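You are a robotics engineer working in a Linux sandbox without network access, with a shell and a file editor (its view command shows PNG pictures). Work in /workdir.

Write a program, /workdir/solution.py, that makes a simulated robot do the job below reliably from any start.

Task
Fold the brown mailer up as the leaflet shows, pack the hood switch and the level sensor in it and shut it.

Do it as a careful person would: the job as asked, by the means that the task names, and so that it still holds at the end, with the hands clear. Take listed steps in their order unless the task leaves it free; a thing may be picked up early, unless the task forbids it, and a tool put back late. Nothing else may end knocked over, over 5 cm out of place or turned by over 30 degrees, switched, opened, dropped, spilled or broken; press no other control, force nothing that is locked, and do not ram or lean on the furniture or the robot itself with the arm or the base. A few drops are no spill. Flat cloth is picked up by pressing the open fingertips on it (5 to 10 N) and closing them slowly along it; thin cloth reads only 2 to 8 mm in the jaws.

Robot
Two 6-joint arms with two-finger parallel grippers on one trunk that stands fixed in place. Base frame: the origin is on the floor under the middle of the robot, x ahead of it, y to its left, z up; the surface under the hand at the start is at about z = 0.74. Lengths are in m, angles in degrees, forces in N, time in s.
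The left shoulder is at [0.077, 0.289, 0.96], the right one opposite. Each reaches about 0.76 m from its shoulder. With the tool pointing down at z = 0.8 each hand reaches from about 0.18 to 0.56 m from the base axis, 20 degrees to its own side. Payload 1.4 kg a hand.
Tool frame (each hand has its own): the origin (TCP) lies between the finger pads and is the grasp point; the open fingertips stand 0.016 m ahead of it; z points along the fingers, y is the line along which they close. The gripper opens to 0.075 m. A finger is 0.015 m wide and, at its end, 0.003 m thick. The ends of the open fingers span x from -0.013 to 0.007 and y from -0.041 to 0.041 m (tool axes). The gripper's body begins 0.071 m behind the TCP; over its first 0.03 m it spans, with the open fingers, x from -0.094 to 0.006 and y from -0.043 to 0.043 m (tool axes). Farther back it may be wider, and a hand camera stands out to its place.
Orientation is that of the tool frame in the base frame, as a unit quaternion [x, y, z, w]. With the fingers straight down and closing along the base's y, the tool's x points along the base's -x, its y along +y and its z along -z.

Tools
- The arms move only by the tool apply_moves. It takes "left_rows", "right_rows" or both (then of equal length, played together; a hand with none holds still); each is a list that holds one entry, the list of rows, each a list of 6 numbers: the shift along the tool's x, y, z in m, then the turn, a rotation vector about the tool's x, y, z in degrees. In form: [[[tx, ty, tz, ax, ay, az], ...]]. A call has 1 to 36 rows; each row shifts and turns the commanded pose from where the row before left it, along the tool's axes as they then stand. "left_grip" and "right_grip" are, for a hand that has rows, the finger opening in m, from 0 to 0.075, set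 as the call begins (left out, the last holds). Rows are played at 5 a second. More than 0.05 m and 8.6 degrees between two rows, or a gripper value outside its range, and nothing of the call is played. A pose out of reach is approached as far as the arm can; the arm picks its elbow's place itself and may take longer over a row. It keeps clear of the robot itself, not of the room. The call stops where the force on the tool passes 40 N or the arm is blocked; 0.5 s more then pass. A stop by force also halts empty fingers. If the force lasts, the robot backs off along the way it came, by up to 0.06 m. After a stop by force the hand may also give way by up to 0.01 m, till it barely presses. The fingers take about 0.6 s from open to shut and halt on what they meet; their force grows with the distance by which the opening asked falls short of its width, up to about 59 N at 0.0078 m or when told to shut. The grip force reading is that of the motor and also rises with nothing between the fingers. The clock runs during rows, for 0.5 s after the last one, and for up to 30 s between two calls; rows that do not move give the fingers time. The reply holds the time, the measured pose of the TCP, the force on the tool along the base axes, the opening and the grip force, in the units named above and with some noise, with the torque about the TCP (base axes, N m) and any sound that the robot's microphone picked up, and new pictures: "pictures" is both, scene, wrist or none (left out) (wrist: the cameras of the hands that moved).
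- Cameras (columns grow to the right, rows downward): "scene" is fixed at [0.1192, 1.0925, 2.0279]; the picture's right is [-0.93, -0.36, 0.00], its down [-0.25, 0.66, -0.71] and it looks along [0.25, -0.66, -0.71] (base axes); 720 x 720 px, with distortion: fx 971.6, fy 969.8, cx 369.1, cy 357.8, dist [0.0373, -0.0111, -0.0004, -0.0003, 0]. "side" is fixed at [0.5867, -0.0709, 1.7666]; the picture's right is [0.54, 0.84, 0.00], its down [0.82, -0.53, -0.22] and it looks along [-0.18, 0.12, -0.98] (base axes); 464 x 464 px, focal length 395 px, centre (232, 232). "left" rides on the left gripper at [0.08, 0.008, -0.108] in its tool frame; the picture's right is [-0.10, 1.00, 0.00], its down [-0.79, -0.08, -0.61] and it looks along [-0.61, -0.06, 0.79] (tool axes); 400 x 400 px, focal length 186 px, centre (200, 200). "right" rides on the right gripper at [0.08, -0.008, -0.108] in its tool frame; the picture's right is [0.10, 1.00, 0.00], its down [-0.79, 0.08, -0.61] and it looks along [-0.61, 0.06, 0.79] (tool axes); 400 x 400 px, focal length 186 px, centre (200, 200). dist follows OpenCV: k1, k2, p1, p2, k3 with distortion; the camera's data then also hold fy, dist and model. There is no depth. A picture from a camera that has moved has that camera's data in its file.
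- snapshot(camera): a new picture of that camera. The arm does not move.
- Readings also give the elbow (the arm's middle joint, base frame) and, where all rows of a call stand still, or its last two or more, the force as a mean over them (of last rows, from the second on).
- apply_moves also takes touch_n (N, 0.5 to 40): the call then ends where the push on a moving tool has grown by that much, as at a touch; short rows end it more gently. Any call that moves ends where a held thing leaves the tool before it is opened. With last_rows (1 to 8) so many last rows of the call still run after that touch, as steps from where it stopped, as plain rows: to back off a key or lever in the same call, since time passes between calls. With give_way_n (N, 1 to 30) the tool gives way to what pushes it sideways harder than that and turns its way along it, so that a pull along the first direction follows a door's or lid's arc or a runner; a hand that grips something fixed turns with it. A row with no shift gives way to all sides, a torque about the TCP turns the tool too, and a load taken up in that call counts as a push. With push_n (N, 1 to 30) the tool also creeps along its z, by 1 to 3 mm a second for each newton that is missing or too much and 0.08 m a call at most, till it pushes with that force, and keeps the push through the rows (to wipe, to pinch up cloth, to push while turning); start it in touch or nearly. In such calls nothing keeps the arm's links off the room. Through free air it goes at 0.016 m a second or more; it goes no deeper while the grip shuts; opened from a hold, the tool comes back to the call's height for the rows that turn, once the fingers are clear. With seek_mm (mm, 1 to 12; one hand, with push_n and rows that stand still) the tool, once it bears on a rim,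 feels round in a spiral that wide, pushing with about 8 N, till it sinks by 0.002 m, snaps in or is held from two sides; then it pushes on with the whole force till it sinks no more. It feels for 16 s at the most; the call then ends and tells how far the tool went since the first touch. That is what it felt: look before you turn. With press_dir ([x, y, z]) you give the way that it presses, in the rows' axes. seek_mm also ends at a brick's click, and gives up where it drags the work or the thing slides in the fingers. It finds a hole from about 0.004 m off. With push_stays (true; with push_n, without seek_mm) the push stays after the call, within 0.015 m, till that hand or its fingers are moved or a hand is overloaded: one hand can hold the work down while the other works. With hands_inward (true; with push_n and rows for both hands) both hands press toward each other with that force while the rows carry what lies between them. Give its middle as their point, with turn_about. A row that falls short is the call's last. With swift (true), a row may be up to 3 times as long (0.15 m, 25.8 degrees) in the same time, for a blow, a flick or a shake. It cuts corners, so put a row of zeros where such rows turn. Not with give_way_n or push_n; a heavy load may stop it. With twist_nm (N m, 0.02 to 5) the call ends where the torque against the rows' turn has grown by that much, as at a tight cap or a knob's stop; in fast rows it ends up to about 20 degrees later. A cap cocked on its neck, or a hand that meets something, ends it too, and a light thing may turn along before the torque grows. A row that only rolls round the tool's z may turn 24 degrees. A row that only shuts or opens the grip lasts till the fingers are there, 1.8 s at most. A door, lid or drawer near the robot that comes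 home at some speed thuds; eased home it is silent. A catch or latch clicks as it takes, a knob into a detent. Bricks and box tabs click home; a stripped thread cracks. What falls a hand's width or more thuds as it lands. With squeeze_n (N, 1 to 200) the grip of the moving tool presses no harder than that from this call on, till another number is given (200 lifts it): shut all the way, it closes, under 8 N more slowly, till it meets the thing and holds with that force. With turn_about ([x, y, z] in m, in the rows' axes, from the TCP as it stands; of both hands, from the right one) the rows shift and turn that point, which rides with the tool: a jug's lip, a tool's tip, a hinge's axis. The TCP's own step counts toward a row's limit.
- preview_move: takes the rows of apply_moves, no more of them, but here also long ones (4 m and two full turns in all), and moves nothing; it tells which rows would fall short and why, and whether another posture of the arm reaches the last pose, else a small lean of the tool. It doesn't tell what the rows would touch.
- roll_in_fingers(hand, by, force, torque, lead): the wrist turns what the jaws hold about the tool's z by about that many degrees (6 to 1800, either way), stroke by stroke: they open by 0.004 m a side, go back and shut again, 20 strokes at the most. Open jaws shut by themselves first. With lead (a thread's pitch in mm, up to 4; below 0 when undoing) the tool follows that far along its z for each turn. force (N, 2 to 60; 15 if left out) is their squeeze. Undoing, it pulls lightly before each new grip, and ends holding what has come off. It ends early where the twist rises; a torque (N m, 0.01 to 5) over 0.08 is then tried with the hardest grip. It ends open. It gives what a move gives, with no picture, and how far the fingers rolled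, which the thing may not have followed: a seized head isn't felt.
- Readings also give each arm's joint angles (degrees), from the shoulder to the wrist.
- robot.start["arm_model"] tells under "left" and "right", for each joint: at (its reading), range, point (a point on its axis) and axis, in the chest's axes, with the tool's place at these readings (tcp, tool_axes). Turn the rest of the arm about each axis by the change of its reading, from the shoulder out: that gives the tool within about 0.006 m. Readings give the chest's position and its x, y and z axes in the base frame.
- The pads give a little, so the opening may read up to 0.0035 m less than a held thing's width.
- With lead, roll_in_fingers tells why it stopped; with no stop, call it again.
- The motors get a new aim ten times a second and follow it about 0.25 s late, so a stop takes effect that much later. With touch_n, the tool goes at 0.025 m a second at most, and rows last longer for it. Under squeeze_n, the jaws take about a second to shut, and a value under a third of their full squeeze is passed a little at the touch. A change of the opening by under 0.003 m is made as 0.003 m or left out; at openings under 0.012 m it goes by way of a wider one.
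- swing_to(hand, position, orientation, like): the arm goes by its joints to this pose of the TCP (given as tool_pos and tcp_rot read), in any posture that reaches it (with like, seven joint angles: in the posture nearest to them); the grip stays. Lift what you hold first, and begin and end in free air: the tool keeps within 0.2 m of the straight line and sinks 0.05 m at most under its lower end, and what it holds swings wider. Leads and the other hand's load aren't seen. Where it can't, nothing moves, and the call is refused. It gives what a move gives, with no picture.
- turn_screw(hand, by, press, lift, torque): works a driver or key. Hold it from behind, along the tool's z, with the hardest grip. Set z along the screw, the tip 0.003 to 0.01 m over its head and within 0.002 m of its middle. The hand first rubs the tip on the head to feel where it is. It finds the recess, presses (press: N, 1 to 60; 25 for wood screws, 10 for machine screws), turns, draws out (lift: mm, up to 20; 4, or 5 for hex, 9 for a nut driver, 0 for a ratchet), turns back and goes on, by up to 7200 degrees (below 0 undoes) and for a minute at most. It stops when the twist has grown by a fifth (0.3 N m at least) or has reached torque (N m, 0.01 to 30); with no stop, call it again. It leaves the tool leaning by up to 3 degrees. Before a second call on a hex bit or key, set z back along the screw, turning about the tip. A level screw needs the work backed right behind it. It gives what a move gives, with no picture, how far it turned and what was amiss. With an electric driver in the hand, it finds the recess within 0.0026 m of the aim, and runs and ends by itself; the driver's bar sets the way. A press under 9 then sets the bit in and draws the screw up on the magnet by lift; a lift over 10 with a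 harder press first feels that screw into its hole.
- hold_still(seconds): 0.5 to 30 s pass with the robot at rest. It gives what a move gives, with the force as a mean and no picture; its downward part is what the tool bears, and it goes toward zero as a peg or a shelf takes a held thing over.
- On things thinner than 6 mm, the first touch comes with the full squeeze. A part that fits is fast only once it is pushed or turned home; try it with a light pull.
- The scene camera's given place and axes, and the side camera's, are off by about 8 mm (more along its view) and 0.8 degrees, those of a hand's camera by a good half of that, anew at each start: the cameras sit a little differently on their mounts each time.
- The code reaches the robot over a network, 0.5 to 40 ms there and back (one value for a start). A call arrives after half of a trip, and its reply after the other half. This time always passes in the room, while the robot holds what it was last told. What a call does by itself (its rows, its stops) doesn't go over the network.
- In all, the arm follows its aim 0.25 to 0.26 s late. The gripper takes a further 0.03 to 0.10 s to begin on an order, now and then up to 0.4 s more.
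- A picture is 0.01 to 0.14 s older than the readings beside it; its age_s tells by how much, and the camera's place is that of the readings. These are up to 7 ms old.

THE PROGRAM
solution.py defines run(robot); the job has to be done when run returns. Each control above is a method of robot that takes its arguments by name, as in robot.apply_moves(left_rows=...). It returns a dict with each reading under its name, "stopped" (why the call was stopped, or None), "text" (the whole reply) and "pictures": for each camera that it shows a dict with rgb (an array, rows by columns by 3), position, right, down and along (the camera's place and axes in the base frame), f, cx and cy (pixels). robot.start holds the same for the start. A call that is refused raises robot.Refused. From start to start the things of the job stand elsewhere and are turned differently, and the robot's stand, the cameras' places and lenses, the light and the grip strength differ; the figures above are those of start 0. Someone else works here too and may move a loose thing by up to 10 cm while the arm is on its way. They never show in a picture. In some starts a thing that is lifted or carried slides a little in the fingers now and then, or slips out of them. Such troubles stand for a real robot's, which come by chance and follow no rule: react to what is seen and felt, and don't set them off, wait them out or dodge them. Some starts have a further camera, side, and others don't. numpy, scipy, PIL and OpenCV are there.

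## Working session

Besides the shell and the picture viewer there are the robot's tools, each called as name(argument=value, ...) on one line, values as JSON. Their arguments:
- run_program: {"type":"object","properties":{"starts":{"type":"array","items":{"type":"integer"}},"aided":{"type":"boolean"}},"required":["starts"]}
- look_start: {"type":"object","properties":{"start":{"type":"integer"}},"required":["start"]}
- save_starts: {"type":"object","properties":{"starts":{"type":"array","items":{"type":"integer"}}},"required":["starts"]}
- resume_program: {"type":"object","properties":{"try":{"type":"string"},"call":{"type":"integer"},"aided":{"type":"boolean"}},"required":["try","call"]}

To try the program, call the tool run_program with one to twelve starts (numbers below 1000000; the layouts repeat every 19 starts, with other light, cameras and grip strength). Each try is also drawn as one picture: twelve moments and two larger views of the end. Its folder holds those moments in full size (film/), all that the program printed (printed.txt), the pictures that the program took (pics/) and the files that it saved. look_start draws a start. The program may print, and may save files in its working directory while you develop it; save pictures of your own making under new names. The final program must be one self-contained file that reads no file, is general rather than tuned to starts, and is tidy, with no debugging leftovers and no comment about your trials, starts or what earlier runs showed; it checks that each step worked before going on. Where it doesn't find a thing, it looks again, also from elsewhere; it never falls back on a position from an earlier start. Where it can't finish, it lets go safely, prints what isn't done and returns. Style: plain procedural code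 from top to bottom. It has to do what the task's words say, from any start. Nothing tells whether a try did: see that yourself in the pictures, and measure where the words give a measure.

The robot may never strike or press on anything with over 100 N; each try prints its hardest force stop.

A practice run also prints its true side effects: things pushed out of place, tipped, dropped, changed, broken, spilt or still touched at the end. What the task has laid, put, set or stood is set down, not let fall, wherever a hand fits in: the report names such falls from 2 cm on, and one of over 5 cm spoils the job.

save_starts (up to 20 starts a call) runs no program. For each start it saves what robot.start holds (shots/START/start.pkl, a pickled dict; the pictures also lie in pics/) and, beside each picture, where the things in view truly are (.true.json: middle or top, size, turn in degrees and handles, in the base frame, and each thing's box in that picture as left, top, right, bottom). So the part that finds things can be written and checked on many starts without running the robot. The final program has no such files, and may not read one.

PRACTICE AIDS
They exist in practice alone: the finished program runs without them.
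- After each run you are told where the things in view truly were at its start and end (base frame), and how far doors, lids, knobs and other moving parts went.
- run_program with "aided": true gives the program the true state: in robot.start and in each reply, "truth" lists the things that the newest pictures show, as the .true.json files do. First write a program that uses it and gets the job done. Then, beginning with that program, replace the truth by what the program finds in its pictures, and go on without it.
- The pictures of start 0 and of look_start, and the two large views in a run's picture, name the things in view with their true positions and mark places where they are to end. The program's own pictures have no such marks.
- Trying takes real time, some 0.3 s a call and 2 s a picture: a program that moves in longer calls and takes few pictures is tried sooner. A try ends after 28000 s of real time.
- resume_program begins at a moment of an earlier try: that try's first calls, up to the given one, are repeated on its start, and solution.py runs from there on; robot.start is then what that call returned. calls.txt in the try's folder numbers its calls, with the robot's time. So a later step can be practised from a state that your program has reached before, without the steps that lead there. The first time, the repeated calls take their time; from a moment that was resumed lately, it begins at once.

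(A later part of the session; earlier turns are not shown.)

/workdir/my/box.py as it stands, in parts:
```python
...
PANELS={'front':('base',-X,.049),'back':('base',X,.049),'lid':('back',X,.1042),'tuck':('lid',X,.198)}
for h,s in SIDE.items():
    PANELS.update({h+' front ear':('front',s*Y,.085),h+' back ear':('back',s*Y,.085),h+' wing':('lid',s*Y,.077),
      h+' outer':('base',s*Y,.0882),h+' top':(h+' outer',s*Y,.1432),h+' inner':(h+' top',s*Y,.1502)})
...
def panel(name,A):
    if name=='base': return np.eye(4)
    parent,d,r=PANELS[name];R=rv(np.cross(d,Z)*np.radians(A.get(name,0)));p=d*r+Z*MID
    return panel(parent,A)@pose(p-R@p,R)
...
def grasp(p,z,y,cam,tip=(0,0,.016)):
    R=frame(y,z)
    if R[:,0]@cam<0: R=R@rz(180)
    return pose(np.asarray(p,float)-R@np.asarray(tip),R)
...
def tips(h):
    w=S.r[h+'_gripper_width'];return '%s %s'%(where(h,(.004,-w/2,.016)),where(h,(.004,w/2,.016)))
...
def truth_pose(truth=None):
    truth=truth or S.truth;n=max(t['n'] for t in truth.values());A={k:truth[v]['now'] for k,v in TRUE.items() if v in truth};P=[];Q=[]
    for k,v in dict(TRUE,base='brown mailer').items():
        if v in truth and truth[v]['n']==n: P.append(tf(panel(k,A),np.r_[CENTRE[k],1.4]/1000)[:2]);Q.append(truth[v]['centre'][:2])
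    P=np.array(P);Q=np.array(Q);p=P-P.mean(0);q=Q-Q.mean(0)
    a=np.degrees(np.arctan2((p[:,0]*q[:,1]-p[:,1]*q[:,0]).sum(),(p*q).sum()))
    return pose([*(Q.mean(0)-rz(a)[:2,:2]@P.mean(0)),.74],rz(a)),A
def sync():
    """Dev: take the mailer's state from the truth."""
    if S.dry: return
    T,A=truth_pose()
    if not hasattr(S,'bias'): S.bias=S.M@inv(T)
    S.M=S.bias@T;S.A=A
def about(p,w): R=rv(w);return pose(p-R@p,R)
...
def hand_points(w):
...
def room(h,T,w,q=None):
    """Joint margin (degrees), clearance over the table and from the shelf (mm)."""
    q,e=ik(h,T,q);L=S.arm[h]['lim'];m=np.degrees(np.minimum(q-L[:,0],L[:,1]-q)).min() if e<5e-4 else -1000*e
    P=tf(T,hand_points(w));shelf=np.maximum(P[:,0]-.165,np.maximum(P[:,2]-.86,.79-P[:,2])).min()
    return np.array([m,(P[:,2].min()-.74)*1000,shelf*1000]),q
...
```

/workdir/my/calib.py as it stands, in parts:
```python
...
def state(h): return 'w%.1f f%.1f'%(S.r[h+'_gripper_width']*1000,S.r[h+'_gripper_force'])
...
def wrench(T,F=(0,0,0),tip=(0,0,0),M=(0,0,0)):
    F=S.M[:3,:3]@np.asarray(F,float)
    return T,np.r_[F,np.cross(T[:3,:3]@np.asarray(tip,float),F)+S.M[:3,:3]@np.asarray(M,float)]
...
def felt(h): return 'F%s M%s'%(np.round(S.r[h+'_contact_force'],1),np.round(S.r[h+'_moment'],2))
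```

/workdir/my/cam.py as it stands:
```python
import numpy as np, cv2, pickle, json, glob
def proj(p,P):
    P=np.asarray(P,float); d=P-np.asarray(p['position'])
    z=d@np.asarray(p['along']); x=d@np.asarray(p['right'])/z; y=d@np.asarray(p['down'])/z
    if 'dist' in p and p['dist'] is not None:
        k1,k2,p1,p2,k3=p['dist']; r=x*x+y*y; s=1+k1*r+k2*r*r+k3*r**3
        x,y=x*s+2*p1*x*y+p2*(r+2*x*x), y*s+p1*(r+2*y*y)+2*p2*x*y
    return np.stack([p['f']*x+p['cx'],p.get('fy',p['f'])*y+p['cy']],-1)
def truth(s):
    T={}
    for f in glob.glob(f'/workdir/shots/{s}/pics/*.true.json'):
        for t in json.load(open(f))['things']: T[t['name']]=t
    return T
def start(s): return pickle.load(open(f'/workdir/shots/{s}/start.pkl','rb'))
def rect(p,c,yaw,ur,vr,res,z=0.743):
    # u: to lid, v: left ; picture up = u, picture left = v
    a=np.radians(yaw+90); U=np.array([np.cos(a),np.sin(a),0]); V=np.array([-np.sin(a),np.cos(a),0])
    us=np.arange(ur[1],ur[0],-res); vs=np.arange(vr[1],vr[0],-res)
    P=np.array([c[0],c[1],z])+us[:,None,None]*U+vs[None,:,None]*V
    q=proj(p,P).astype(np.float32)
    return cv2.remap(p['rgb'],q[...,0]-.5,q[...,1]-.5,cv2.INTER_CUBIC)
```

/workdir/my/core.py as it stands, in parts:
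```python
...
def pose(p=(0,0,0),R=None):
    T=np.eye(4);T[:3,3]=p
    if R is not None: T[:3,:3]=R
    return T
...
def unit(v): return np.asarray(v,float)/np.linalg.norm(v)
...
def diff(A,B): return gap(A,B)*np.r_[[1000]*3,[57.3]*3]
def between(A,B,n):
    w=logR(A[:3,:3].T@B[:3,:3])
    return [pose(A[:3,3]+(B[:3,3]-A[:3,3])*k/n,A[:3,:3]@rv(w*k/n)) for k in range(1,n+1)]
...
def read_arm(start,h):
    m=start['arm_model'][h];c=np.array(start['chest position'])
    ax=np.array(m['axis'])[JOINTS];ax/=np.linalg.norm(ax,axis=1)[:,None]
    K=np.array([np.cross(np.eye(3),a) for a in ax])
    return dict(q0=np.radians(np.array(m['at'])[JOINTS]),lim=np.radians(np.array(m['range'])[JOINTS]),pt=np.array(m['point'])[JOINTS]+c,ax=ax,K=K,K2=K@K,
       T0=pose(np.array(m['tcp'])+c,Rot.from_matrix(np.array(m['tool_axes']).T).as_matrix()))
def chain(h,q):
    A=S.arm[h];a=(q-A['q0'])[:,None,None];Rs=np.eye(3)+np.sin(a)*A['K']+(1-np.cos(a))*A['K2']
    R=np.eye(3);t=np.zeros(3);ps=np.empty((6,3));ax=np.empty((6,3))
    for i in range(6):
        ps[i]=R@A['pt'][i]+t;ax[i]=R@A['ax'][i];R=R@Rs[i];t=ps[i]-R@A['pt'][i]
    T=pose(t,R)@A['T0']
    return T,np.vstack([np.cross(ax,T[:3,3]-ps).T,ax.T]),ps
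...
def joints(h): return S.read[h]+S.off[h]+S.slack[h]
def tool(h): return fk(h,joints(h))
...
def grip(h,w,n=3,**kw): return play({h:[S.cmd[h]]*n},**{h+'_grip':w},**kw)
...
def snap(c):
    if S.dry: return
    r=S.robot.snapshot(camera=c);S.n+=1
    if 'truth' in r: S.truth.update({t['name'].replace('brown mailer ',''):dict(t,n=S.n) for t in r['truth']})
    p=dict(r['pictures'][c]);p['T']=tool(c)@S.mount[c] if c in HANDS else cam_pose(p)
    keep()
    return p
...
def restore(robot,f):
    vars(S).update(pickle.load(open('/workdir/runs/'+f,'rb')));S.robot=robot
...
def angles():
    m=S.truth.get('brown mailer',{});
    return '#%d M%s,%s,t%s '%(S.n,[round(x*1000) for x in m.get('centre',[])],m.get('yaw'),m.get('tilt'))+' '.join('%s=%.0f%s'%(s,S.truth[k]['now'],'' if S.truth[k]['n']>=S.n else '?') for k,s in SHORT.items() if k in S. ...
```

View /workdir/my/a.png

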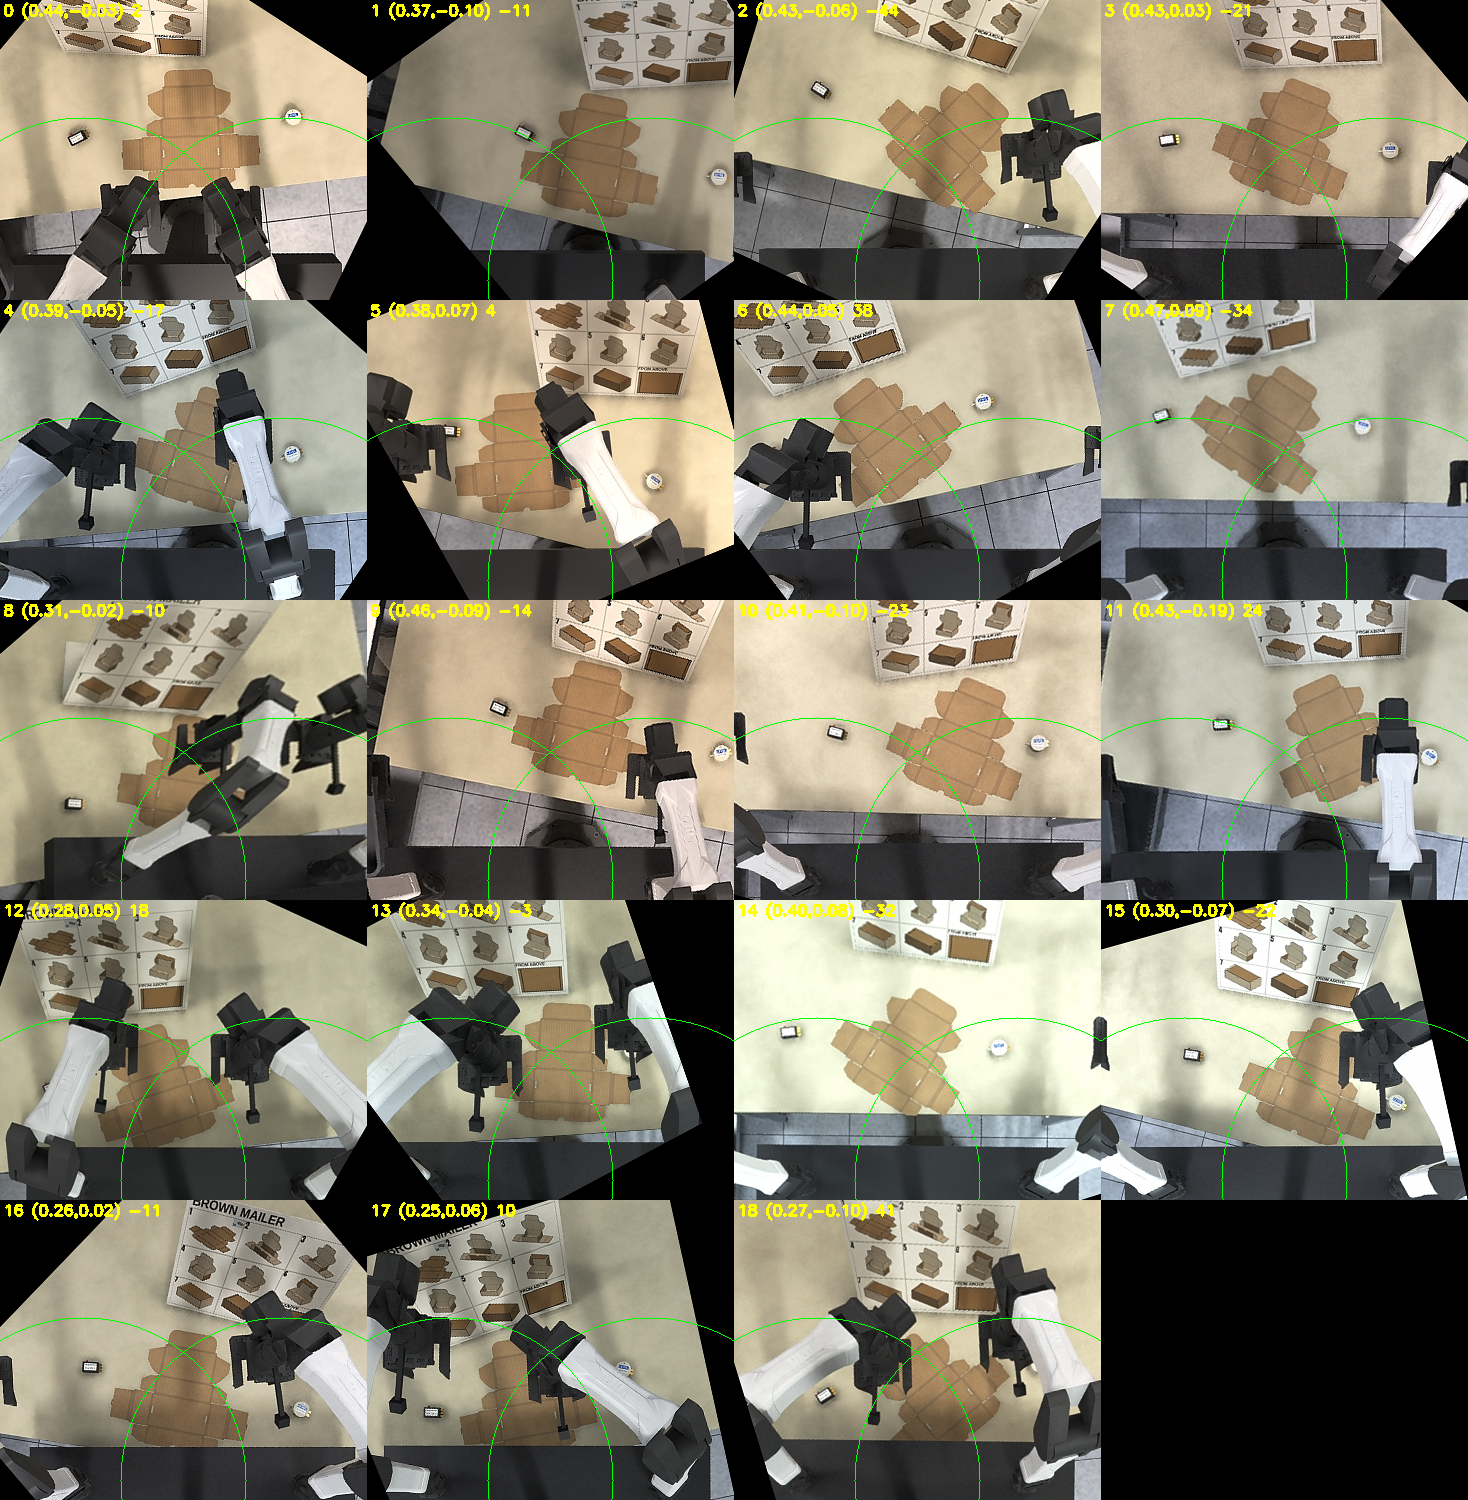

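View /workdir/runs/017_start13/film.png

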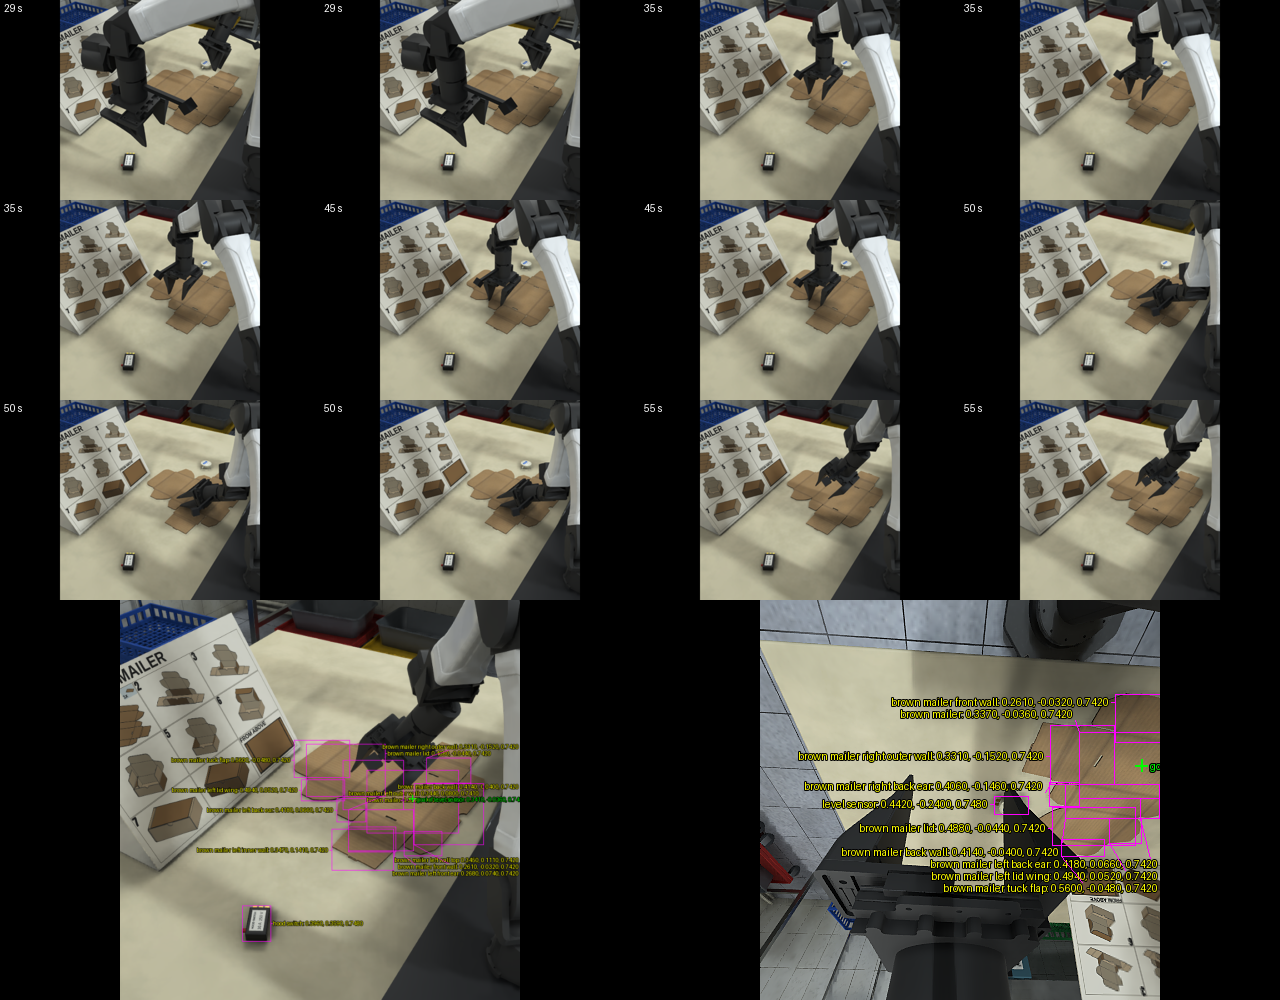

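```bash
cd /workdir; for r in 009 010 011 012 013 014; do echo == $r; tail -n 3 runs/${r}_start13/printed.txt; tail -n 1 runs/${r}_start13/calls.txt | cut -c1-100; ls runs/${r}_start13/st 2>/dev/null| sort -n | tail -n 1; done; cat runs/013_start13/solution.py; cat runs/014_start13/solution.py
```

```text
== 009
#38 M[350, -76, 742],-98.0,t0 
#39 M[350, -76, 742],-98.0,t0 
#40 M[350, -76, 742],-98.0,t0 
42 70.8 s snapshot
== 010
#43 M[340, -43, 742],-93.0,t0 li=17
#44 M[340, -43, 742],-93.0,t0 li=17
#45 M[340, -43, 742],-93.0,t0 li=17
47 75.7 s snapshot
== 011
IK left 0.0435 [ 41.  12. 141.  11.  70. 118.]
STOPPED 40 None ['left hand out of reach, approached as far as the arm can: row 1 (row 1: joint 6 at its end (1 is at the shoulder); short by 0.026 m and 7.0 degrees)']
#40 M[332, -32, 742],-93.0,t0 
41 52.8 s snapshot
41.pkl
== 012
w73.1 f0.0 #38 M[339, -36, 742],-93.0,t0 F=9
#39 M[344, -37, 742],-93.0,t0 F=9
#40 M[344, -37, 742],-93.0,t0 F=9
41 62.0 s snapshot
41.pkl
== 013
#53 M[358, -23, 753],-93.0,t14 F=14 B=-1 lfe=1 rfe=1 lo=3 ro=2 lid=-0
#54 M[343, -21, 753],-99.0,t13 F=14 B=-1 lfe=1 rfe=1 lo=3 ro=2 lid=-0
#55 M[339, 23, 742],-100.0,t0 F=19 lfe=1 rfe=1 lo=1 ro=1
57 87.1 s snapshot
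57.pkl
== 014
{'stopped': None, 'text': "left hand would fall short: row 16, 17, 18, 19, 20, 21, 22, 23, 24, 25, 26 (row 16: the arm would meet the robot's body; short by 0.007 m and 0.0 degrees; no clear posture reaches the last pose from here)", 'left hand would fall short': "row 16, 17, 18, 19, 20, 21, 22, 23, 24, 25, 26 (row 16: the arm would meet the robot's body; short by 0.007 m and 0.0 degrees; no clear posture reaches the last pose from here)", 'pictures': {}}
72 32.0 s preview_move
import sys; sys.path.insert(0,'/workdir/my')
from box import *
def run(robot):
    restore(robot,'006_start13/state_24.pkl');S.A={};sync()
    h='left';ct,st=cs(25)
    straddle(h,'front',Y*.04,.1042,-Y*.47,Y,45)
    straddle(h,'front',Y*.04,.1042,-Y*.47,Y,45)
    if S.dry: S.A['front']=40
    G=grasp([-.049-.02,.04,MID],X-Y*.4,Z,Y)
    T=fold(h,'front',G,max(45,S.A['front']),(70,90,105,118))
    grip(h,.03,squeeze_n=200);print(angles())
    go(left=T(95));print(angles())
    go(left=T(95,.06));sync();print(angles());snap(h);snap('scene')
if __name__=='__main__': dry(run)
import sys; sys.path.insert(0,'/workdir/my')
from box import *
def prev(h,P):
    seq=[S.cmd[h]]+P
    return S.robot.preview_move(**{h+'_rows':[[to_row(a,b) for a,b in zip(seq,seq[1:])]]})
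def run(robot):
    restore(robot,'006_start13/state_24.pkl')
    h='left';out=[]
    for z in(.72,.76,.85,.95):
        for y in(-.08,0,.1):
            for az,t in((0,0),(-90,0),(-90,25),(-45,0)):
                R=rx(-t)@rz(az)@DOWN
                P=[pose([.36,y,z],R)]+[pose([x,y,z],R) for x in np.arange(.34,.09,-.01)]
                r=prev(h,P);out.append((z,y,az,t,r))
    pickle.dump(out,open('prev.pkl','wb'));print(out[1][-1])
```

```bash
cd /workdir; cat > my/design.py <<'EOF'
"""Offline: clearances of the hand against the panels."""
from box import *
import cam as _cam
def mirror(P): return [(u,-v) for u,v in P[::-1]]
def whole(P): return P+mirror(P)
SHAPE={'base':whole([(-49,88),(49,88)]),
 'front':whole([(-93,0),(-94.5,5.5),(-98.5,9.5),(-104.2,11.3),(-104.2,85),(-49,85)]),
 'back':whole([(49,85),(104.2,85)]),'lid':whole([(104.2,77),(198,77)]),
 'tuck':whole([(198,73),(228,72.7),(238,69.7),(245,62.5),(247.7,52)])}
_S={' front ear':[(-102.3,85),(-101,105),(-86.5,130.3),(-56,130.3),(-52.3,127),(-52.3,85)],
 ' back ear':[(52.3,85),(52.3,127),(56,130.3),(86.5,130.3),(101,105),(102.3,85)],
 ' outer':[(-50.3,88.2),(-50.3,143.2),(50.3,143.2),(50.3,88.2)],' top':[(-46.2,143.2),(-46.2,150.2),(46.2,150.2),(46.2,143.2)],
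 ' inner':[(-46,150.2),(-43.5,204),(-9,204),(-8,207),(8,207),(9,204),(43.5,204),(46,150.2)],
 ' wing':[(107,77),(110.5,90),(118,101.5),(130,113),(147,123.5),(176,123.5),(191.5,77)]}
for k,P in _S.items(): SHAPE['left'+k]=P;SHAPE['right'+k]=mirror(P)
def cloud(P):
    P=np.array(P,np.float32);out=[]
    for a,b in zip(P,np.roll(P,-1,0)): out+=list(np.linspace(a,b,int(np.linalg.norm(b-a)/4)+2))
    for u in np.arange(P[:,0].min(),P[:,0].max(),7):
        for v in np.arange(P[:,1].min(),P[:,1].max(),7):
            if cv2.pointPolygonTest(P,(float(u),float(v)),False)>0: out.append((u,v))
    return np.c_[out,np.full(len(out),1.4)]/1000
CLOUD={k:cloud(P) for k,P in SHAPE.items()}
def hand_dist(P,w):
    x,y,z=P.T;d=.016-z;ay=abs(y)
    finger=np.max([w/2-ay,(ay-w/2-np.minimum(.003+.33*d,.024))*.95,x-.007,(-.002-.75*d-x)*.8,-d,d-.09],0)
    body=np.max([ay-.043,x-.007,-.094-x,.087-d,d-.12],0)
    wrist=np.max([np.hypot(x+.044,y)-.036,.11-d,d-.26],0)
    camera=np.max([ay-.024,x-.1,.06-x,.108-d,d-.147],0)
    stick=np.max([ay-.015,x-.08,-x,.125-d,d-.15],0)
    return np.min([finger,body,wrist,camera,stick],0)
def clear(G,w,A,skip=()):
    out={k:hand_dist(tf(inv(G)@panel(k,A),C),w).min()*1000-1.4 for k,C in CLOUD.items() if k not in skip}
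    k=min(out,key=out.get);return out[k],k
def hands_clear(G1,w1,G2,w2):
    P=hand_points(w1);P=np.vstack([P,(P[:,None]+P[None,::3]).reshape(-1,3)[::5]/2]);P=P[hand_dist(P,w1)<.002]
    return hand_dist(tf(inv(G2)@G1,P),w2).min()*1000
def arms():
    st=_cam.start(13);S.arm={h:read_arm(st,h) for h in HANDS}
def scan(h,path,xs,ys,yaws):
    """path: (G,w) in the mailer frame; prints joint margin (shelf clearance where it is small)."""
    for x in xs:
        line='x%.2f'%x
        for y in ys:
            line+=' |y%+.2f'%y
            for a in yaws:
                M=pose([x,y,.74],rz(a));q=None;out=[]
                for G,w in path: m,q=room(h,M@G,w,q);out.append(m)
                m=np.min(out,0);line+=' %3.0f%s'%(max(m[0],-99),'s' if m[2]<3 else ' ')
        print(line)
def report(name,path):
    c=[clear(G,w,A,skip) for G,w,A,skip in path];low=min(tf(G,hand_points(w))[hand_points(w)[:,2]<0,2].min() for G,w,A,skip in path)
    print(name,'clear',' '.join('%.0f:%s'%(a,''.join(s[0] for s in k.split())) for a,k in c),'low %.0f'%(low*1000))
EOF
cat > /tmp/d1.py <<'EOF'
import sys; sys.path.insert(0,'/workdir/my')
from design import *
arms()
def strad(name,side,edge,t,cam,leans,c=.010):
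    parent,d,r=PANELS[name];k=np.cross(d,Z);w=c+edge-r+.005;p=d*(r-c)+side+Z*.002
    G=grasp(p+d*w/2,-Z-cam*np.tan(np.radians(t)),d,cam,(.004,0,.016))
    return [(about(p,k*np.radians(a))@G,w) for a in leans]
print('NOTE lean sign check',strad('left wing',X*.161,.1235,0,-X,[40])[0][0][:3,2])
for t in(0,12):
  print('wing straddle t',t,'yaws 0 15 30 45')
  scan('left',strad('left wing',X*.161,.1235,t,-X,[0,20,40]),(.26,.32,.38),(-.06,0,.06),(0,15,30,45))
for t in(0,12,25):
  print('front straddle R t',t)
  scan('right',strad('front',-Y*.04,.1042,t,-Y,[0,20,40]),(.32,.36,.40),(-.06,0,.06),(0,15,30,45))
EOF
python /tmp/d1.py
```

```text
NOTE lean sign check [ 0.      0.6428 -0.766 ]
wing straddle t 0 yaws 0 15 30 45
x0.26 |y-0.06 -76  -92  -99    0  |y+0.00 -63  -99   -1    8  |y+0.06   1    5    9   14 
x0.32 |y-0.06 -90  -99  -99  -99  |y+0.00 -67  -87  -99  -31  |y+0.06 -49  -99  -41    2 
x0.38 |y-0.06 -99  -95  -99  -99  |y+0.00 -82  -85  -99  -99  |y+0.06 -61  -67  -91  -99 
wing straddle t 12 yaws 0 15 30 45
x0.26 |y-0.06 -46  -99  -37    1  |y+0.00   5    5    7   11  |y+0.06  23   19   18   19 
x0.32 |y-0.06 -59  -73  -99  -99  |y+0.00 -28  -96  -41    0  |y+0.06  11    8    8    9 
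x0.38 |y-0.06 -81  -72  -96  -99  |y+0.00 -53  -63  -71  -99  |y+0.06 -30  -32  -99  -40 
front straddle R t 0
x0.32 |y-0.06  14    9    6    6  |y+0.00   9    1  -19  -29  |y+0.06 -10  -99  -99  -99 
x0.36 |y-0.06   6    1   -7   -6  |y+0.00  -8  -59  -99  -99  |y+0.06 -99  -99  -99  -99 
x0.40 |y-0.06 -23  -59  -75  -65  |y+0.00 -70  -99  -99  -99  |y+0.06 -91  -99  -99  -99 
front straddle R t 12
x0.32 |y-0.06  23   13    7    3  |y+0.00  20    9   -1  -39  |y+0.06  16    0  -99  -99 
x0.36 |y-0.06  14    5   -8  -32  |y+0.00  11   -6  -73  -99  |y+0.06   4  -99  -99  -99 
x0.40 |y-0.06   5  -30  -87  -99  |y+0.00  -3  -99  -99  -99  |y+0.06 -99  -99  -99  -99 
front straddle R t 25
x0.32 |y-0.06  29   17    7   -6  |y+0.00  33   16    3  -52  |y+0.06  34   13  -32  -99 
x0.36 |y-0.06  23    9  -12  -68  |y+0.00  24    7  -52  -99  |y+0.06  23    1  -67  -99 
x0.40 |y-0.06  14   -6  -99  -99  |y+0.00  14  -35  -99  -99  |y+0.06  11  -99  -99  -99 
```

```bash
cd /workdir; cat > /tmp/d1.py <<'EOF'
import sys; sys.path.insert(0,'/workdir/my')
from design import *
arms()
def strad(name,side,edge,t,cam,leans,c=.010):
    parent,d,r=PANELS[name];k=np.cross(d,Z);w=c+edge-r+.005;p=d*(r-c)+side+Z*.002
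    G=grasp(p+d*w/2,-Z-cam*np.tan(np.radians(t)),d,cam,(.004,0,.016))
    return [(about(p,k*np.radians(a))@G,w) for a in leans]
def pin(name,p,t,cam,angs,A={}):
    parent,d,r=PANELS[name];G=grasp(np.r_[p,MID],-d-cam*np.tan(np.radians(t)),Z,cam)
    return [(panel(name,dict(A,**{name:a}))@G,.003) for a in angs]
if __name__=='__main__':
  print('wing straddle t12 lean 25; yaws 0 15 30 45')
  scan('left',strad('left wing',X*.161,.1235,12,-X,[0,25]),(.26,.32,.38),(0,.06,.12),(0,15,30,45))
  print('front straddle L t12 lean 25; yaws 15 0 -30 -60 -90')
  scan('left',strad('front',Y*.04,.1042,12,Y,[0,25]),(.29,.36,.40),(-.06,0,.06),(15,0,-30,-60,-90))
  print('same, camera on -v; yaws -30 -45 -60 -75 -90')
  scan('left',strad('front',Y*.04,.1042,12,-Y,[0,25]),(.29,.36,.40),(-.06,0,.06),(-30,-45,-60,-75,-90))
  for t in(15,35):
    print('front pinch L t',t,'; yaws 15 0 -30 -60 -90')
    scan('left',pin('front',[-.075,.05],t,Y,[50,90,125]),(.29,.36,.40),(-.06,0,.06),(15,0,-30,-60,-90))
  print('same, camera on -v t 15; yaws -30 -45 -60 -75 -90')
  scan('left',pin('front',[-.075,.04],15,-Y,[50,90,125]),(.29,.36,.40),(-.06,0,.06),(-30,-45,-60,-75,-90))
  print('back ear pinch t48; yaws 0 15 30 45')
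  scan('left',pin('back',[.076,.106],48,Y,[60,90,125]),(.29,.36,.40),(-.12,-.06,0),(0,15,30,45))
EOF
python /tmp/d1.py
```

```text
wing straddle t12 lean 25; yaws 0 15 30 45
x0.26 |y+0.00  30   30   31   32  |y+0.06  41   40   39   34  |y+0.12  50   48   44   33 
x0.32 |y+0.00  18   21   23   25  |y+0.06  32   31   32   32  |y+0.12  42   40   39   38 
x0.38 |y+0.00 -34  -25    9   15  |y+0.06  -3   17   20   23  |y+0.12  29   28   28   29 
front straddle L t12 lean 25; yaws 15 0 -30 -60 -90
x0.29 |y-0.06  53s  42s  23   11  -53  |y+0.00  51s  46s  29   13  -76  |y+0.06  37s  35s  33    4  -99 
x0.36 |y-0.06  41   30   10  -19  -77  |y+0.00  44   34   18    5  -99  |y+0.06  46   36   23  -13  -99 
x0.40 |y-0.06  33   21  -10  -73  -99  |y+0.00  37   26   10    0  -99  |y+0.06  39   29   16  -24  -99 
same, camera on -v; yaws -30 -45 -60 -75 -90
x0.29 |y-0.06   2s  13s  14   17   21  |y+0.00   8s  23s  25   28   34  |y+0.06  18s  31s  33   38   44 
x0.36 |y-0.06   4    2    3    6   11  |y+0.00  14   14   17   21   27  |y+0.06  22   23   27   32   39 
x0.40 |y-0.06 -43  -77  -93  -39  -27  |y+0.00   7    7   10   14   21  |y+0.06  16   18   21   27   34 
front pinch L t 15 ; yaws 15 0 -30 -60 -90
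x0.29 |y-0.06  45s  28s -12s -99  -99  |y+0.00  42s  26s   7s -39  -99  |y+0.06  27s  12s -33s -53  -99 
x0.36 |y-0.06  30s  10  -94  -99  -99  |y+0.00  31s  15  -95  -99  -99  |y+0.06  28s  16  -10  -80  -99 
x0.40 |y-0.06  18  -34  -99  -99  -99  |y+0.00  22    4  -99  -99  -99  |y+0.06  22    8  -99  -99  -99 
front pinch L t 35 ; yaws 15 0 -30 -60 -90
x0.29 |y-0.06  34s  20s   8s -99  -99  |y+0.00  19s   7s   4s -99  -99  |y+0.06   5s -51s  -4s -99  -99 
x0.36 |y-0.06  36s  25s -45  -99  -99  |y+0.00  22s  13s -57  -99  -99  |y+0.06   9s   3s -25  -99  -99 
x0.40 |y-0.06  39   26  -99  -99  -99  |y+0.00  26   19  -99  -99  -99  |y+0.06  14    9  -99  -99  -99 
same, camera on -v t 15; yaws -30 -45 -60 -75 -90
x0.29 |y-0.06 -99s -99s -99s -58s -39  |y+0.00 -11s  -6s   1s   6s  14  |y+0.06   0s -11s   6s  17s  28 
x0.36 |y-0.06 -99  -99  -99  -75  -41  |y+0.00 -99  -99  -50  -92    5  |y+0.06 -16   -7    3   12   23 
x0.40 |y-0.06 -99  -99  -92  -75  -54  |y+0.00 -99  -99  -83  -54  -14  |y+0.06 -99  -97  -58    3   18 
back ear pinch t48; yaws 0 15 30 45
x0.29 |y-0.12  25   22   26s  20s |y-0.06  15   10   13s  12s |y+0.00   8    0    1s   1s
x0.36 |y-0.12  33   31   33   33  |y-0.06  29   21   20   22  |y+0.00  23   13   10   14 
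x0.40 |y-0.12  22   36   38   39  |y-0.06  17   29   26   29  |y+0.00  10   21   16   19 
```

```bash
cd /workdir; python - <<'EOF'
import sys; sys.path.insert(0,'my')
from cam import *
for s in(13,0):
    T=truth(s)
    for k in T:
        if 'mailer' not in k: print(s,T[k])
print(truth(13)['brown mailer']); print(truth(13)['brown mailer front wall'])
EOF
```

```text
13 {'name': 'hood switch', 'centre': [0.396, 0.359, 0.748], 'size': [0.057, 0.036, 0.016], 'yaw': -58.0, 'tilt': 0, 'foot_top_z': [0.74, 0.756], 'box': [316, 160, 349, 184]}
13 {'name': 'level sensor', 'centre': [0.442, -0.24, 0.748], 'size': [0.068, 0.048, 0.017], 'yaw': -94.0, 'tilt': 0, 'foot_top_z': [0.74, 0.757], 'box': [65, 191, 93, 210]}
0 {'name': 'hood switch', 'centre': [0.491, 0.303, 0.748], 'size': [0.057, 0.036, 0.016], 'yaw': -63.0, 'tilt': 0, 'foot_top_z': [0.74, 0.756], 'box': [292, 176, 325, 199]}
0 {'name': 'level sensor', 'centre': [0.547, -0.329, 0.748], 'size': [0.068, 0.048, 0.017], 'yaw': -83.0, 'tilt': 0, 'foot_top_z': [0.74, 0.757], 'box': [8, 206, 38, 225]}
{'name': 'brown mailer', 'centre': [0.34, -0.037, 0.741], 'size': [0.176, 0.098, 0.003], 'yaw': -93.0, 'tilt': 0, 'foot_top_z': [0.74, 0.743], 'box': [101, 135, 190, 178]}
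{'name': 'brown mailer front wall', 'centre': [0.264, -0.033, 0.741], 'moves': 'turns', 'axis': [0.05, 1.0, 0.0], 'pivot': [0.291, -0.035, 0.741], 'now': 0.0, 'shut_open': [90.0, 0.0], 'box': [93, 105, 187, 136]}
```

```bash
cd /workdir; cat > my/ops.py <<'EOF'
from design import *
END=np.array([.003,0,.016])
def lean(*parts):
    """Direction of a tool that leans from upright toward these (direction, degrees)."""
    return unit(-Z-sum(np.asarray(d,float)*np.tan(np.radians(a)) for d,a in parts))
def load(G,F=(0,0,0),tip=END,M=(0,0,0)): return wrench(S.M@G,F,tip,M)
def local(h): return inv(S.M)@tool(h)
def stiffness(h,tip):
    T,J,_=chain(h,joints(h));Jp=J[:3]+np.cross(J[3:].T,T[:3,:3]@tip).T;R=S.M[:3,:3]
    return R.T@np.linalg.inv(Jp/STIFF@Jp.T)@R
def miss(h,G,tip): return tf(G,tip)-tf(local(h),tip)
def press(h,G,w,force,tip=END,high=.03):
    go(**{h:S.M@sh(Z*high)@G,h+'_grip':w},step=.04,turn=8,squeeze_n=200,rest=0)
    go(**{h:S.M@sh(Z*.003)@G},step=.012)
    go(**{h:[load(sh(-Z*.001)@G,-2*Z,tip),load(sh(-Z*.001)@G,-force*Z,tip)]},step=.002)
def rise(h,high=.06,way=Z):
    G=local(h);go(**{h:[load(G),S.M@sh(np.asarray(way)*high)@G]},step=.03)
def park(h): go(**{h:PARK[h]},step=.045,turn=8,rest=0)
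def look(h=None):
    if S.dry: return
    snap(h or 'scene');sync();print(angles())
def drag(h,target,t=12):
    G=grasp([0,0,.0028],lean((-X,t)),Y,-X,(.005,0,.016))
    press(h,G,.075,4)
    start=S.M;F=np.r_[unit((target-start)[:2,3]+1e-9)*2,0]
    for T in between(start,target,2):
        S.M=T;go(**{h:load(G,T[:3,:3].T@F-4*Z)},step=.012,turn=5);print('drag miss',(miss(h,G,END)*1000).round(1))
    rise(h,.05)
def bite(h,name,side,edge,cam,t=12,top=26,force=16,squeeze=10,c=.010,M=.1):
    """One fingertip holds the parent panel down while the other lifts the flap's edge."""
    parent,d,r=PANELS[name];k=np.cross(d,Z);a0=S.A.get(name,0)
    w=min(.075,c+(edge-r)*cs(a0)[0]+.005);p=d*(r-c)+np.asarray(side)+Z*.002
    G=grasp(p+d*w/2,lean((cam,t)),d,cam,(.004,0,.016));tip=tf(inv(G),p)
    T=lambda a: about(p,k*np.radians(a))@G
    press(h,T(-2),w,force,tip,.03+(edge-r)*cs(a0)[1]);print('pressed',tips(h))
    grip(h,0.03,n=7,squeeze_n=squeeze);print(state(h),tips(h))
    for b in np.linspace(0,top,5)[1:].reshape(2,2):
        go(**{h:[load(T(a),-force*Z,tip,k*M*min(1,a/25)) for a in b]},turn=8,rest=0);print(tips(h),state(h),angles().split(',t')[-1])
    grip(h,min(.075,S.r[h+'_gripper_width']+.008),n=4,squeeze_n=200)
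    go(**{h:[S.M@T(top),S.M@sh(Z*.01)@T(top),S.M@sh(Z*.06)@T(top/2)]});sync();print(angles())
def follow(h,path,tip,limit=8,gain=.6,rounds=2,tol=.004):
    """path: (G, force); pushes harder wherever the tip falls behind."""
    extra=np.zeros(3)
    for G,F in path:
        for _ in range(rounds):
            go(**{h:load(G,F+extra,tip)},step=.012,turn=5)
            e=miss(h,G,tip);extra+=gain*stiffness(h,tip)@e;extra*=min(1,limit/max(np.linalg.norm(extra),1e-9))
            if not S.dry: print((e*1000).round(0),extra.round(1),angles().split(',t')[-1])
            if np.linalg.norm(e)<tol: break
    return extra
EOF
cat > solution.py <<'EOF'
import sys; sys.path.insert(0,'/workdir/my')
from ops import *
def run(robot):
    restore(robot,'006_start13/state_24.pkl');S.A={};sync()
    h='left'
    drag(h,pose([.32,.06,.74],rz(15)));look(h)
    bite(h,'left wing',X*.161,.1235,-X);look(h)
if __name__=='__main__': dry(run)
EOF
python solution.py | tail -4
```

```text
[161.   82.3   5.5] [161.  111.6  12.3] w30.0 f0.1 0 
[161.   81.2   8.9] [161.  108.1  22.1] w30.0 f0.1 0 
#24 M[340, -37, 741],-93.0,t0 
left margins [123.  61.  57.  28.  60.  62.]
```

resume_program(try="runs/006_start13", call=24, aided=true)

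```text
start 13: the program ran to its end; ended at 61 s after 16 calls; force stops 0; side effects: none; picture: runs/018_start13/film.png
truly, at the start (base frame, m): brown mailer middle [0.34, -0.037, 0.741], turned -93.0 degrees; hood switch middle [0.396, 0.359, 0.748], turned -58.0 degrees; brown mailer inside top [0.344, -0.037, 0.743], turned -93.0 degrees; level sensor middle [0.442, -0.24, 0.748], turned -94.0 degrees; brown mailer right wall top middle [0.332, -0.184, 0.741], turned to -0.0 degrees (shut 90.0, open 0.0); brown mailer right outer wall middle [0.334, -0.153, 0.741], turned to -0.0 degrees (shut 90.0, open 0.0); brown mailer right inner wall middle [0.331, -0.214, 0.741], turned to -0.0 degrees (shut 90.0, open 0.0); brown mailer right back ear middle [0.409, -0.147, 0.741], turned to 0.0 degrees (shut 90.0, open 0.0); brown mailer right front ear middle [0.259, -0.139, 0.741], turned to -0.0 degrees (shut 90.0, open 0.0); brown mailer right lid wing middle [0.486, -0.142, 0.741], turned to 0.0 degrees (shut 90.0, open 0.0); brown mailer back wall middle [0.417, -0.041, 0.741], turned to -0.0 degrees (shut 90.0, open 0.0); brown mailer left front ear middle [0.271, 0.073, 0.741], turned to -0.0 degrees (shut 90.0, open 0.0); brown mailer front wall middle [0.264, -0.033, 0.741], turned to 0.0 degrees (shut 90.0, open 0.0); brown mailer left outer wall middle [0.346, 0.079, 0.741], turned to -0.0 degrees (shut 90.0, open 0.0); brown mailer left wall top middle [0.348, 0.11, 0.741], turned to -0.0 degrees (shut 90.0, open 0.0); brown mailer left inner wall middle [0.349, 0.139, 0.741], turned to -0.0 degrees (shut 90.0, open 0.0)
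truly, at the end (base frame, m): brown mailer middle [0.334, 0.02, 0.742], turned -95.0 degrees; hood switch middle [0.396, 0.359, 0.748], turned -58.0 degrees; brown mailer inside top [0.338, 0.02, 0.743], turned -95.0 degrees; level sensor middle [0.442, -0.24, 0.748], turned -94.0 degrees; brown mailer left lid wing middle [0.494, 0.102, 0.746], turned to 12.0 degrees (shut 90.0, open 0.0); brown mailer left back ear middle [0.419, 0.119, 0.742], turned to 0.1 degrees (shut 90.0, open 0.0); brown mailer lid middle [0.485, 0.006, 0.742], turned to 0.0 degrees (shut 90.0, open 0.0); brown mailer tuck flap middle [0.556, -0.001, 0.742], turned to 0.1 degrees (shut 90.0, open 0.0); brown mailer back wall middle [0.411, 0.013, 0.742], turned to -0.0 degrees (shut 90.0, open 0.0); brown mailer left outer wall middle [0.345, 0.135, 0.742], turned to 0.0 degrees (shut 90.0, open 0.0); brown mailer left wall top middle [0.348, 0.166, 0.742], turned to 0.0 degrees (shut 90.0, open 0.0); mailer leaflet middle [0.7, 0.161, 0.873], turned -87.0 degrees; brown mailer left inner wall middle [0.351, 0.196, 0.742], turned to 0.0 degrees (shut 90.0, open 0.0); brown mailer right lid wing middle [0.476, -0.091, 0.742], turned to 0.0 degrees (shut 90.0, open 0.0); brown mailer right back ear middle [0.399, -0.093, 0.742], turned to 0.0 degrees (shut 90.0, open 0.0); brown mailer left front ear middle [0.269, 0.133, 0.742], turned to 0.0 degrees (shut 90.0, open 0.0)
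truly, parts that move: brown mailer right wall top turns from 90 (shut) to 0 (open) degrees: -0 at the start, -0 to -0 on the way, 0 at the end; brown mailer right outer wall turns from 90 (shut) to 0 (open) degrees: -0 at the start, -0 to -0 on the way, 0 at the end; brown mailer right inner wall turns from 90 (shut) to 0 (open) degrees: -0 at the start, -0 to -0 on the way, -0 at the end; brown mailer right back ear turns from 90 (shut) to 0 (open) degrees: 0 at the start, 0 to 0 on the way, 0 at the end; brown mailer right front ear turns from 90 (shut) to 0 (open) degrees: -0 at the start, -0 to -0 on the way, 0 at the end; brown mailer right lid wing turns from 90 (shut) to 0 (open) degrees: 0 at the start, 0 to 0 on the way, 0 at the end; brown mailer back wall turns from 90 (shut) to 0 (open) degrees: -0 at the start, -0 to -0 on the way, -0 at the end; brown mailer left front ear turns from 90 (shut) to 0 (open) degrees: -0 at the start, -0 to -0 on the way, 0 at the end
drag miss [ 0.6 -2.4 -0.1]
drag miss [-1.3 -2.1  0.2]
#31 M[335, 21, 741],-95.0,t0 
pressed [158.7  69.3  -0.3] [159.4 131.2  -2.3]
w54.7 f12.5 [158.6  71.1  -0.6] [159.1 125.7  -2.7]
[158.3  69.2   0.8] [159.2 122.   12.4] w54.0 f7.3 0 lw=18
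[157.   73.5   1.8] [157.8 115.9  23.3] w47.5 f5.7 0 lw=32
#39 M[334, 20, 742],-95.0,t0 lw=12
#40 M[334, 20, 742],-95.0,t0 lw=12
```

```bash
cd /workdir; python - <<'EOF'
import re
s=open('my/ops.py').read()
a=s.index('def drag');b=s.index('def bite')
s=s[:a]+'''def drag(h,target,t=12,force=10,n=4):
    G=grasp([0,0,.0028],lean((-X,t)),Y,-X,(.005,0,.016))
    press(h,G,.075,force);print(tips(h),felt(h))
    start=S.M;F=np.r_[unit((target-start)[:2,3]+1e-9)*.4*force,0]
    for T in between(start,target,n):
        S.M=T;go(**{h:load(G,T[:3,:3].T@F-force*Z)},step=.008,turn=3);print(tips(h),felt(h),'lag',diff(T,truth_pose()[0])[[0,1,5]].round(0))
    rise(h,.05)
'''+s[b:]
open('my/ops.py','w').write(s)
EOF
cat > solution.py <<'EOF'
import sys; sys.path.insert(0,'/workdir/my')
from ops import *
def run(robot):
    restore(robot,'006_start13/state_24.pkl');S.A={};sync()
    h='left'
    drag(h,pose([.32,.06,.74],rz(15)));look(h)
if __name__=='__main__': dry(run)
EOF
python solution.py | tail -1
```

```text
left margins [123.  69.  57.  28.  78.  62.]
```

resume_program(try="runs/006_start13", call=24, aided=true)

```text
start 13: the program ran to its end; ended at 45 s after 9 calls; force stops 0; side effects: none; picture: runs/019_start13/film.png
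truly, at the start (base frame, m): brown mailer middle [0.34, -0.037, 0.741], turned -93.0 degrees; hood switch middle [0.396, 0.359, 0.748], turned -58.0 degrees; brown mailer inside top [0.344, -0.037, 0.743], turned -93.0 degrees; level sensor middle [0.442, -0.24, 0.748], turned -94.0 degrees; brown mailer right wall top middle [0.332, -0.184, 0.741], turned to -0.0 degrees (shut 90.0, open 0.0); brown mailer right outer wall middle [0.334, -0.153, 0.741], turned to -0.0 degrees (shut 90.0, open 0.0); brown mailer right inner wall middle [0.331, -0.214, 0.741], turned to -0.0 degrees (shut 90.0, open 0.0); brown mailer right back ear middle [0.409, -0.147, 0.741], turned to 0.0 degrees (shut 90.0, open 0.0); brown mailer right front ear middle [0.259, -0.139, 0.741], turned to -0.0 degrees (shut 90.0, open 0.0); brown mailer right lid wing middle [0.486, -0.142, 0.741], turned to 0.0 degrees (shut 90.0, open 0.0); brown mailer back wall middle [0.417, -0.041, 0.741], turned to -0.0 degrees (shut 90.0, open 0.0); brown mailer left front ear middle [0.271, 0.073, 0.741], turned to -0.0 degrees (shut 90.0, open 0.0); brown mailer front wall middle [0.264, -0.033, 0.741], turned to 0.0 degrees (shut 90.0, open 0.0); brown mailer left outer wall middle [0.346, 0.079, 0.741], turned to -0.0 degrees (shut 90.0, open 0.0); brown mailer left wall top middle [0.348, 0.11, 0.741], turned to -0.0 degrees (shut 90.0, open 0.0); brown mailer left inner wall middle [0.349, 0.139, 0.741], turned to -0.0 degrees (shut 90.0, open 0.0)
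truly, at the end (base frame, m): brown mailer middle [0.326, 0.045, 0.742], turned -89.0 degrees; hood switch middle [0.396, 0.359, 0.748], turned -58.0 degrees; brown mailer inside top [0.33, 0.045, 0.743], turned -89.0 degrees; level sensor middle [0.442, -0.24, 0.748], turned -94.0 degrees; brown mailer front wall middle [0.25, 0.043, 0.742], turned to 0.0 degrees (shut 90.0, open 0.0); brown mailer back wall middle [0.403, 0.047, 0.742], turned to -0.0 degrees (shut 90.0, open 0.0); brown mailer left outer wall middle [0.324, 0.161, 0.742], turned to 0.0 degrees (shut 90.0, open 0.0); brown mailer left front ear middle [0.249, 0.149, 0.742], turned to 0.0 degrees (shut 90.0, open 0.0); brown mailer left back ear middle [0.399, 0.153, 0.742], turned to 0.0 degrees (shut 90.0, open 0.0); brown mailer left wall top middle [0.323, 0.192, 0.742], turned to 0.0 degrees (shut 90.0, open 0.0); brown mailer right outer wall middle [0.329, -0.071, 0.742], turned to 0.0 degrees (shut 90.0, open 0.0); brown mailer right front ear middle [0.254, -0.063, 0.742], turned to 0.0 degrees (shut 90.0, open 0.0); brown mailer right back ear middle [0.404, -0.059, 0.742], turned to 0.0 degrees (shut 90.0, open 0.0); brown mailer lid middle [0.478, 0.049, 0.741], turned to 0.0 degrees (shut 90.0, open 0.0); brown mailer left inner wall middle [0.322, 0.222, 0.742], turned to -0.0 degrees (shut 90.0, open 0.0); brown mailer right wall top middle [0.33, -0.102, 0.742], turned to -0.0 degrees (shut 90.0, open 0.0)
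truly, parts that move: brown mailer right wall top turns from 90 (shut) to 0 (open) degrees: -0 at the start, -0 to -0 on the way, -0 at the end; brown mailer right outer wall turns from 90 (shut) to 0 (open) degrees: -0 at the start, -0 to -0 on the way, 0 at the end; brown mailer right inner wall turns from 90 (shut) to 0 (open) degrees: -0 at the start, -0 to -0 on the way, -0 at the end; brown mailer right back ear turns from 90 (shut) to 0 (open) degrees: 0 at the start, 0 to 0 on the way, 0 at the end; brown mailer right front ear turns from 90 (shut) to 0 (open) degrees: -0 at the start, -0 to -0 on the way, 0 at the end; brown mailer right lid wing turns from 90 (shut) to 0 (open) degrees: 0 at the start, 0 to 0 on the way, 0 at the end; brown mailer back wall turns from 90 (shut) to 0 (open) degrees: -0 at the start, -0 to -0 on the way, -0 at the end; brown mailer left front ear turns from 90 (shut) to 0 (open) degrees: -0 at the start, -0 to -0 on the way, 0 at the end
[ -0.5 -34.8   2.4] [-0.7 40.1  3. ] F[-3.6  8.  13.4] M[-0.42  0.09 -0.13]
[  0.3 -35.2   3. ] [ 0.5 39.7  3.5] F[ 3.1 -7.9  6.9] M[-0.27  0.15 -0.17] lag [-2.  2.  4.]
[ -1.  -34.6   2.6] [-0.9 40.3  3.1] F[ 5.2 -8.5  6.8] M[ 0.09  0.1  -0.18] lag [-3.  7.  7.]
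[  0.5 -32.5   2.5] [ 0.4 42.4  3.4] F[ 2.6 -6.9  5.8] M[-0.43  0.08 -0.15] lag [-6.  9. 11.]
[ -2.1 -34.2   2.3] [-1.6 40.7  3. ] F[ 3.4 -7.6  8.3] M[ 0.18  0.14 -0.1 ] lag [-6. 16. 14.]
#33 M[326, 45, 742],-89.0,t0
```

```bash
cd /workdir; cat > solution.py <<'EOF'
import sys; sys.path.insert(0,'/workdir/my')
from ops import *
def run(robot):
    restore(robot,'006_start13/state_24.pkl');S.A={};sync()
    h='left';sg=1
    for w,t,roll,N,step in((0,0,0,8,.008),(0,25,0,8,.008),(0,0,25,8,.008),(.075,0,0,8,.008),(.075,0,0,8,.003),(.075,0,0,18,.008),(.075,25,0,8,.008),(.075,0,0,8,.025)):
        G=grasp([0.0,0,.0028],lean((-X,t),(Y,roll)),Y,-X,(.005,0,.016))
        press(h,G,w,N);p0=tf(tool(h),END);M0=S.M
        go(**{h:load(G,sg*Y*.4*N-N*Z)},step=step,rest=0)
        go(**{h:load(sh(Y*.05*sg)@G,sg*Y*.4*N-N*Z)},step=step);p1=tf(tool(h),END);f=felt(h)
        rise(h,.03);sync()
        print(w,t,roll,N,step,'hand',((p1-p0)*1000).round(1),'blank',diff(S.M,M0)[[0,1,5]].round(1),f);sg=-sg
if __name__=='__main__': dry(run)
EOF
python solution.py | tail -1
```

```text
left margins [115.  49.  44.  20.  68.  66.]
```

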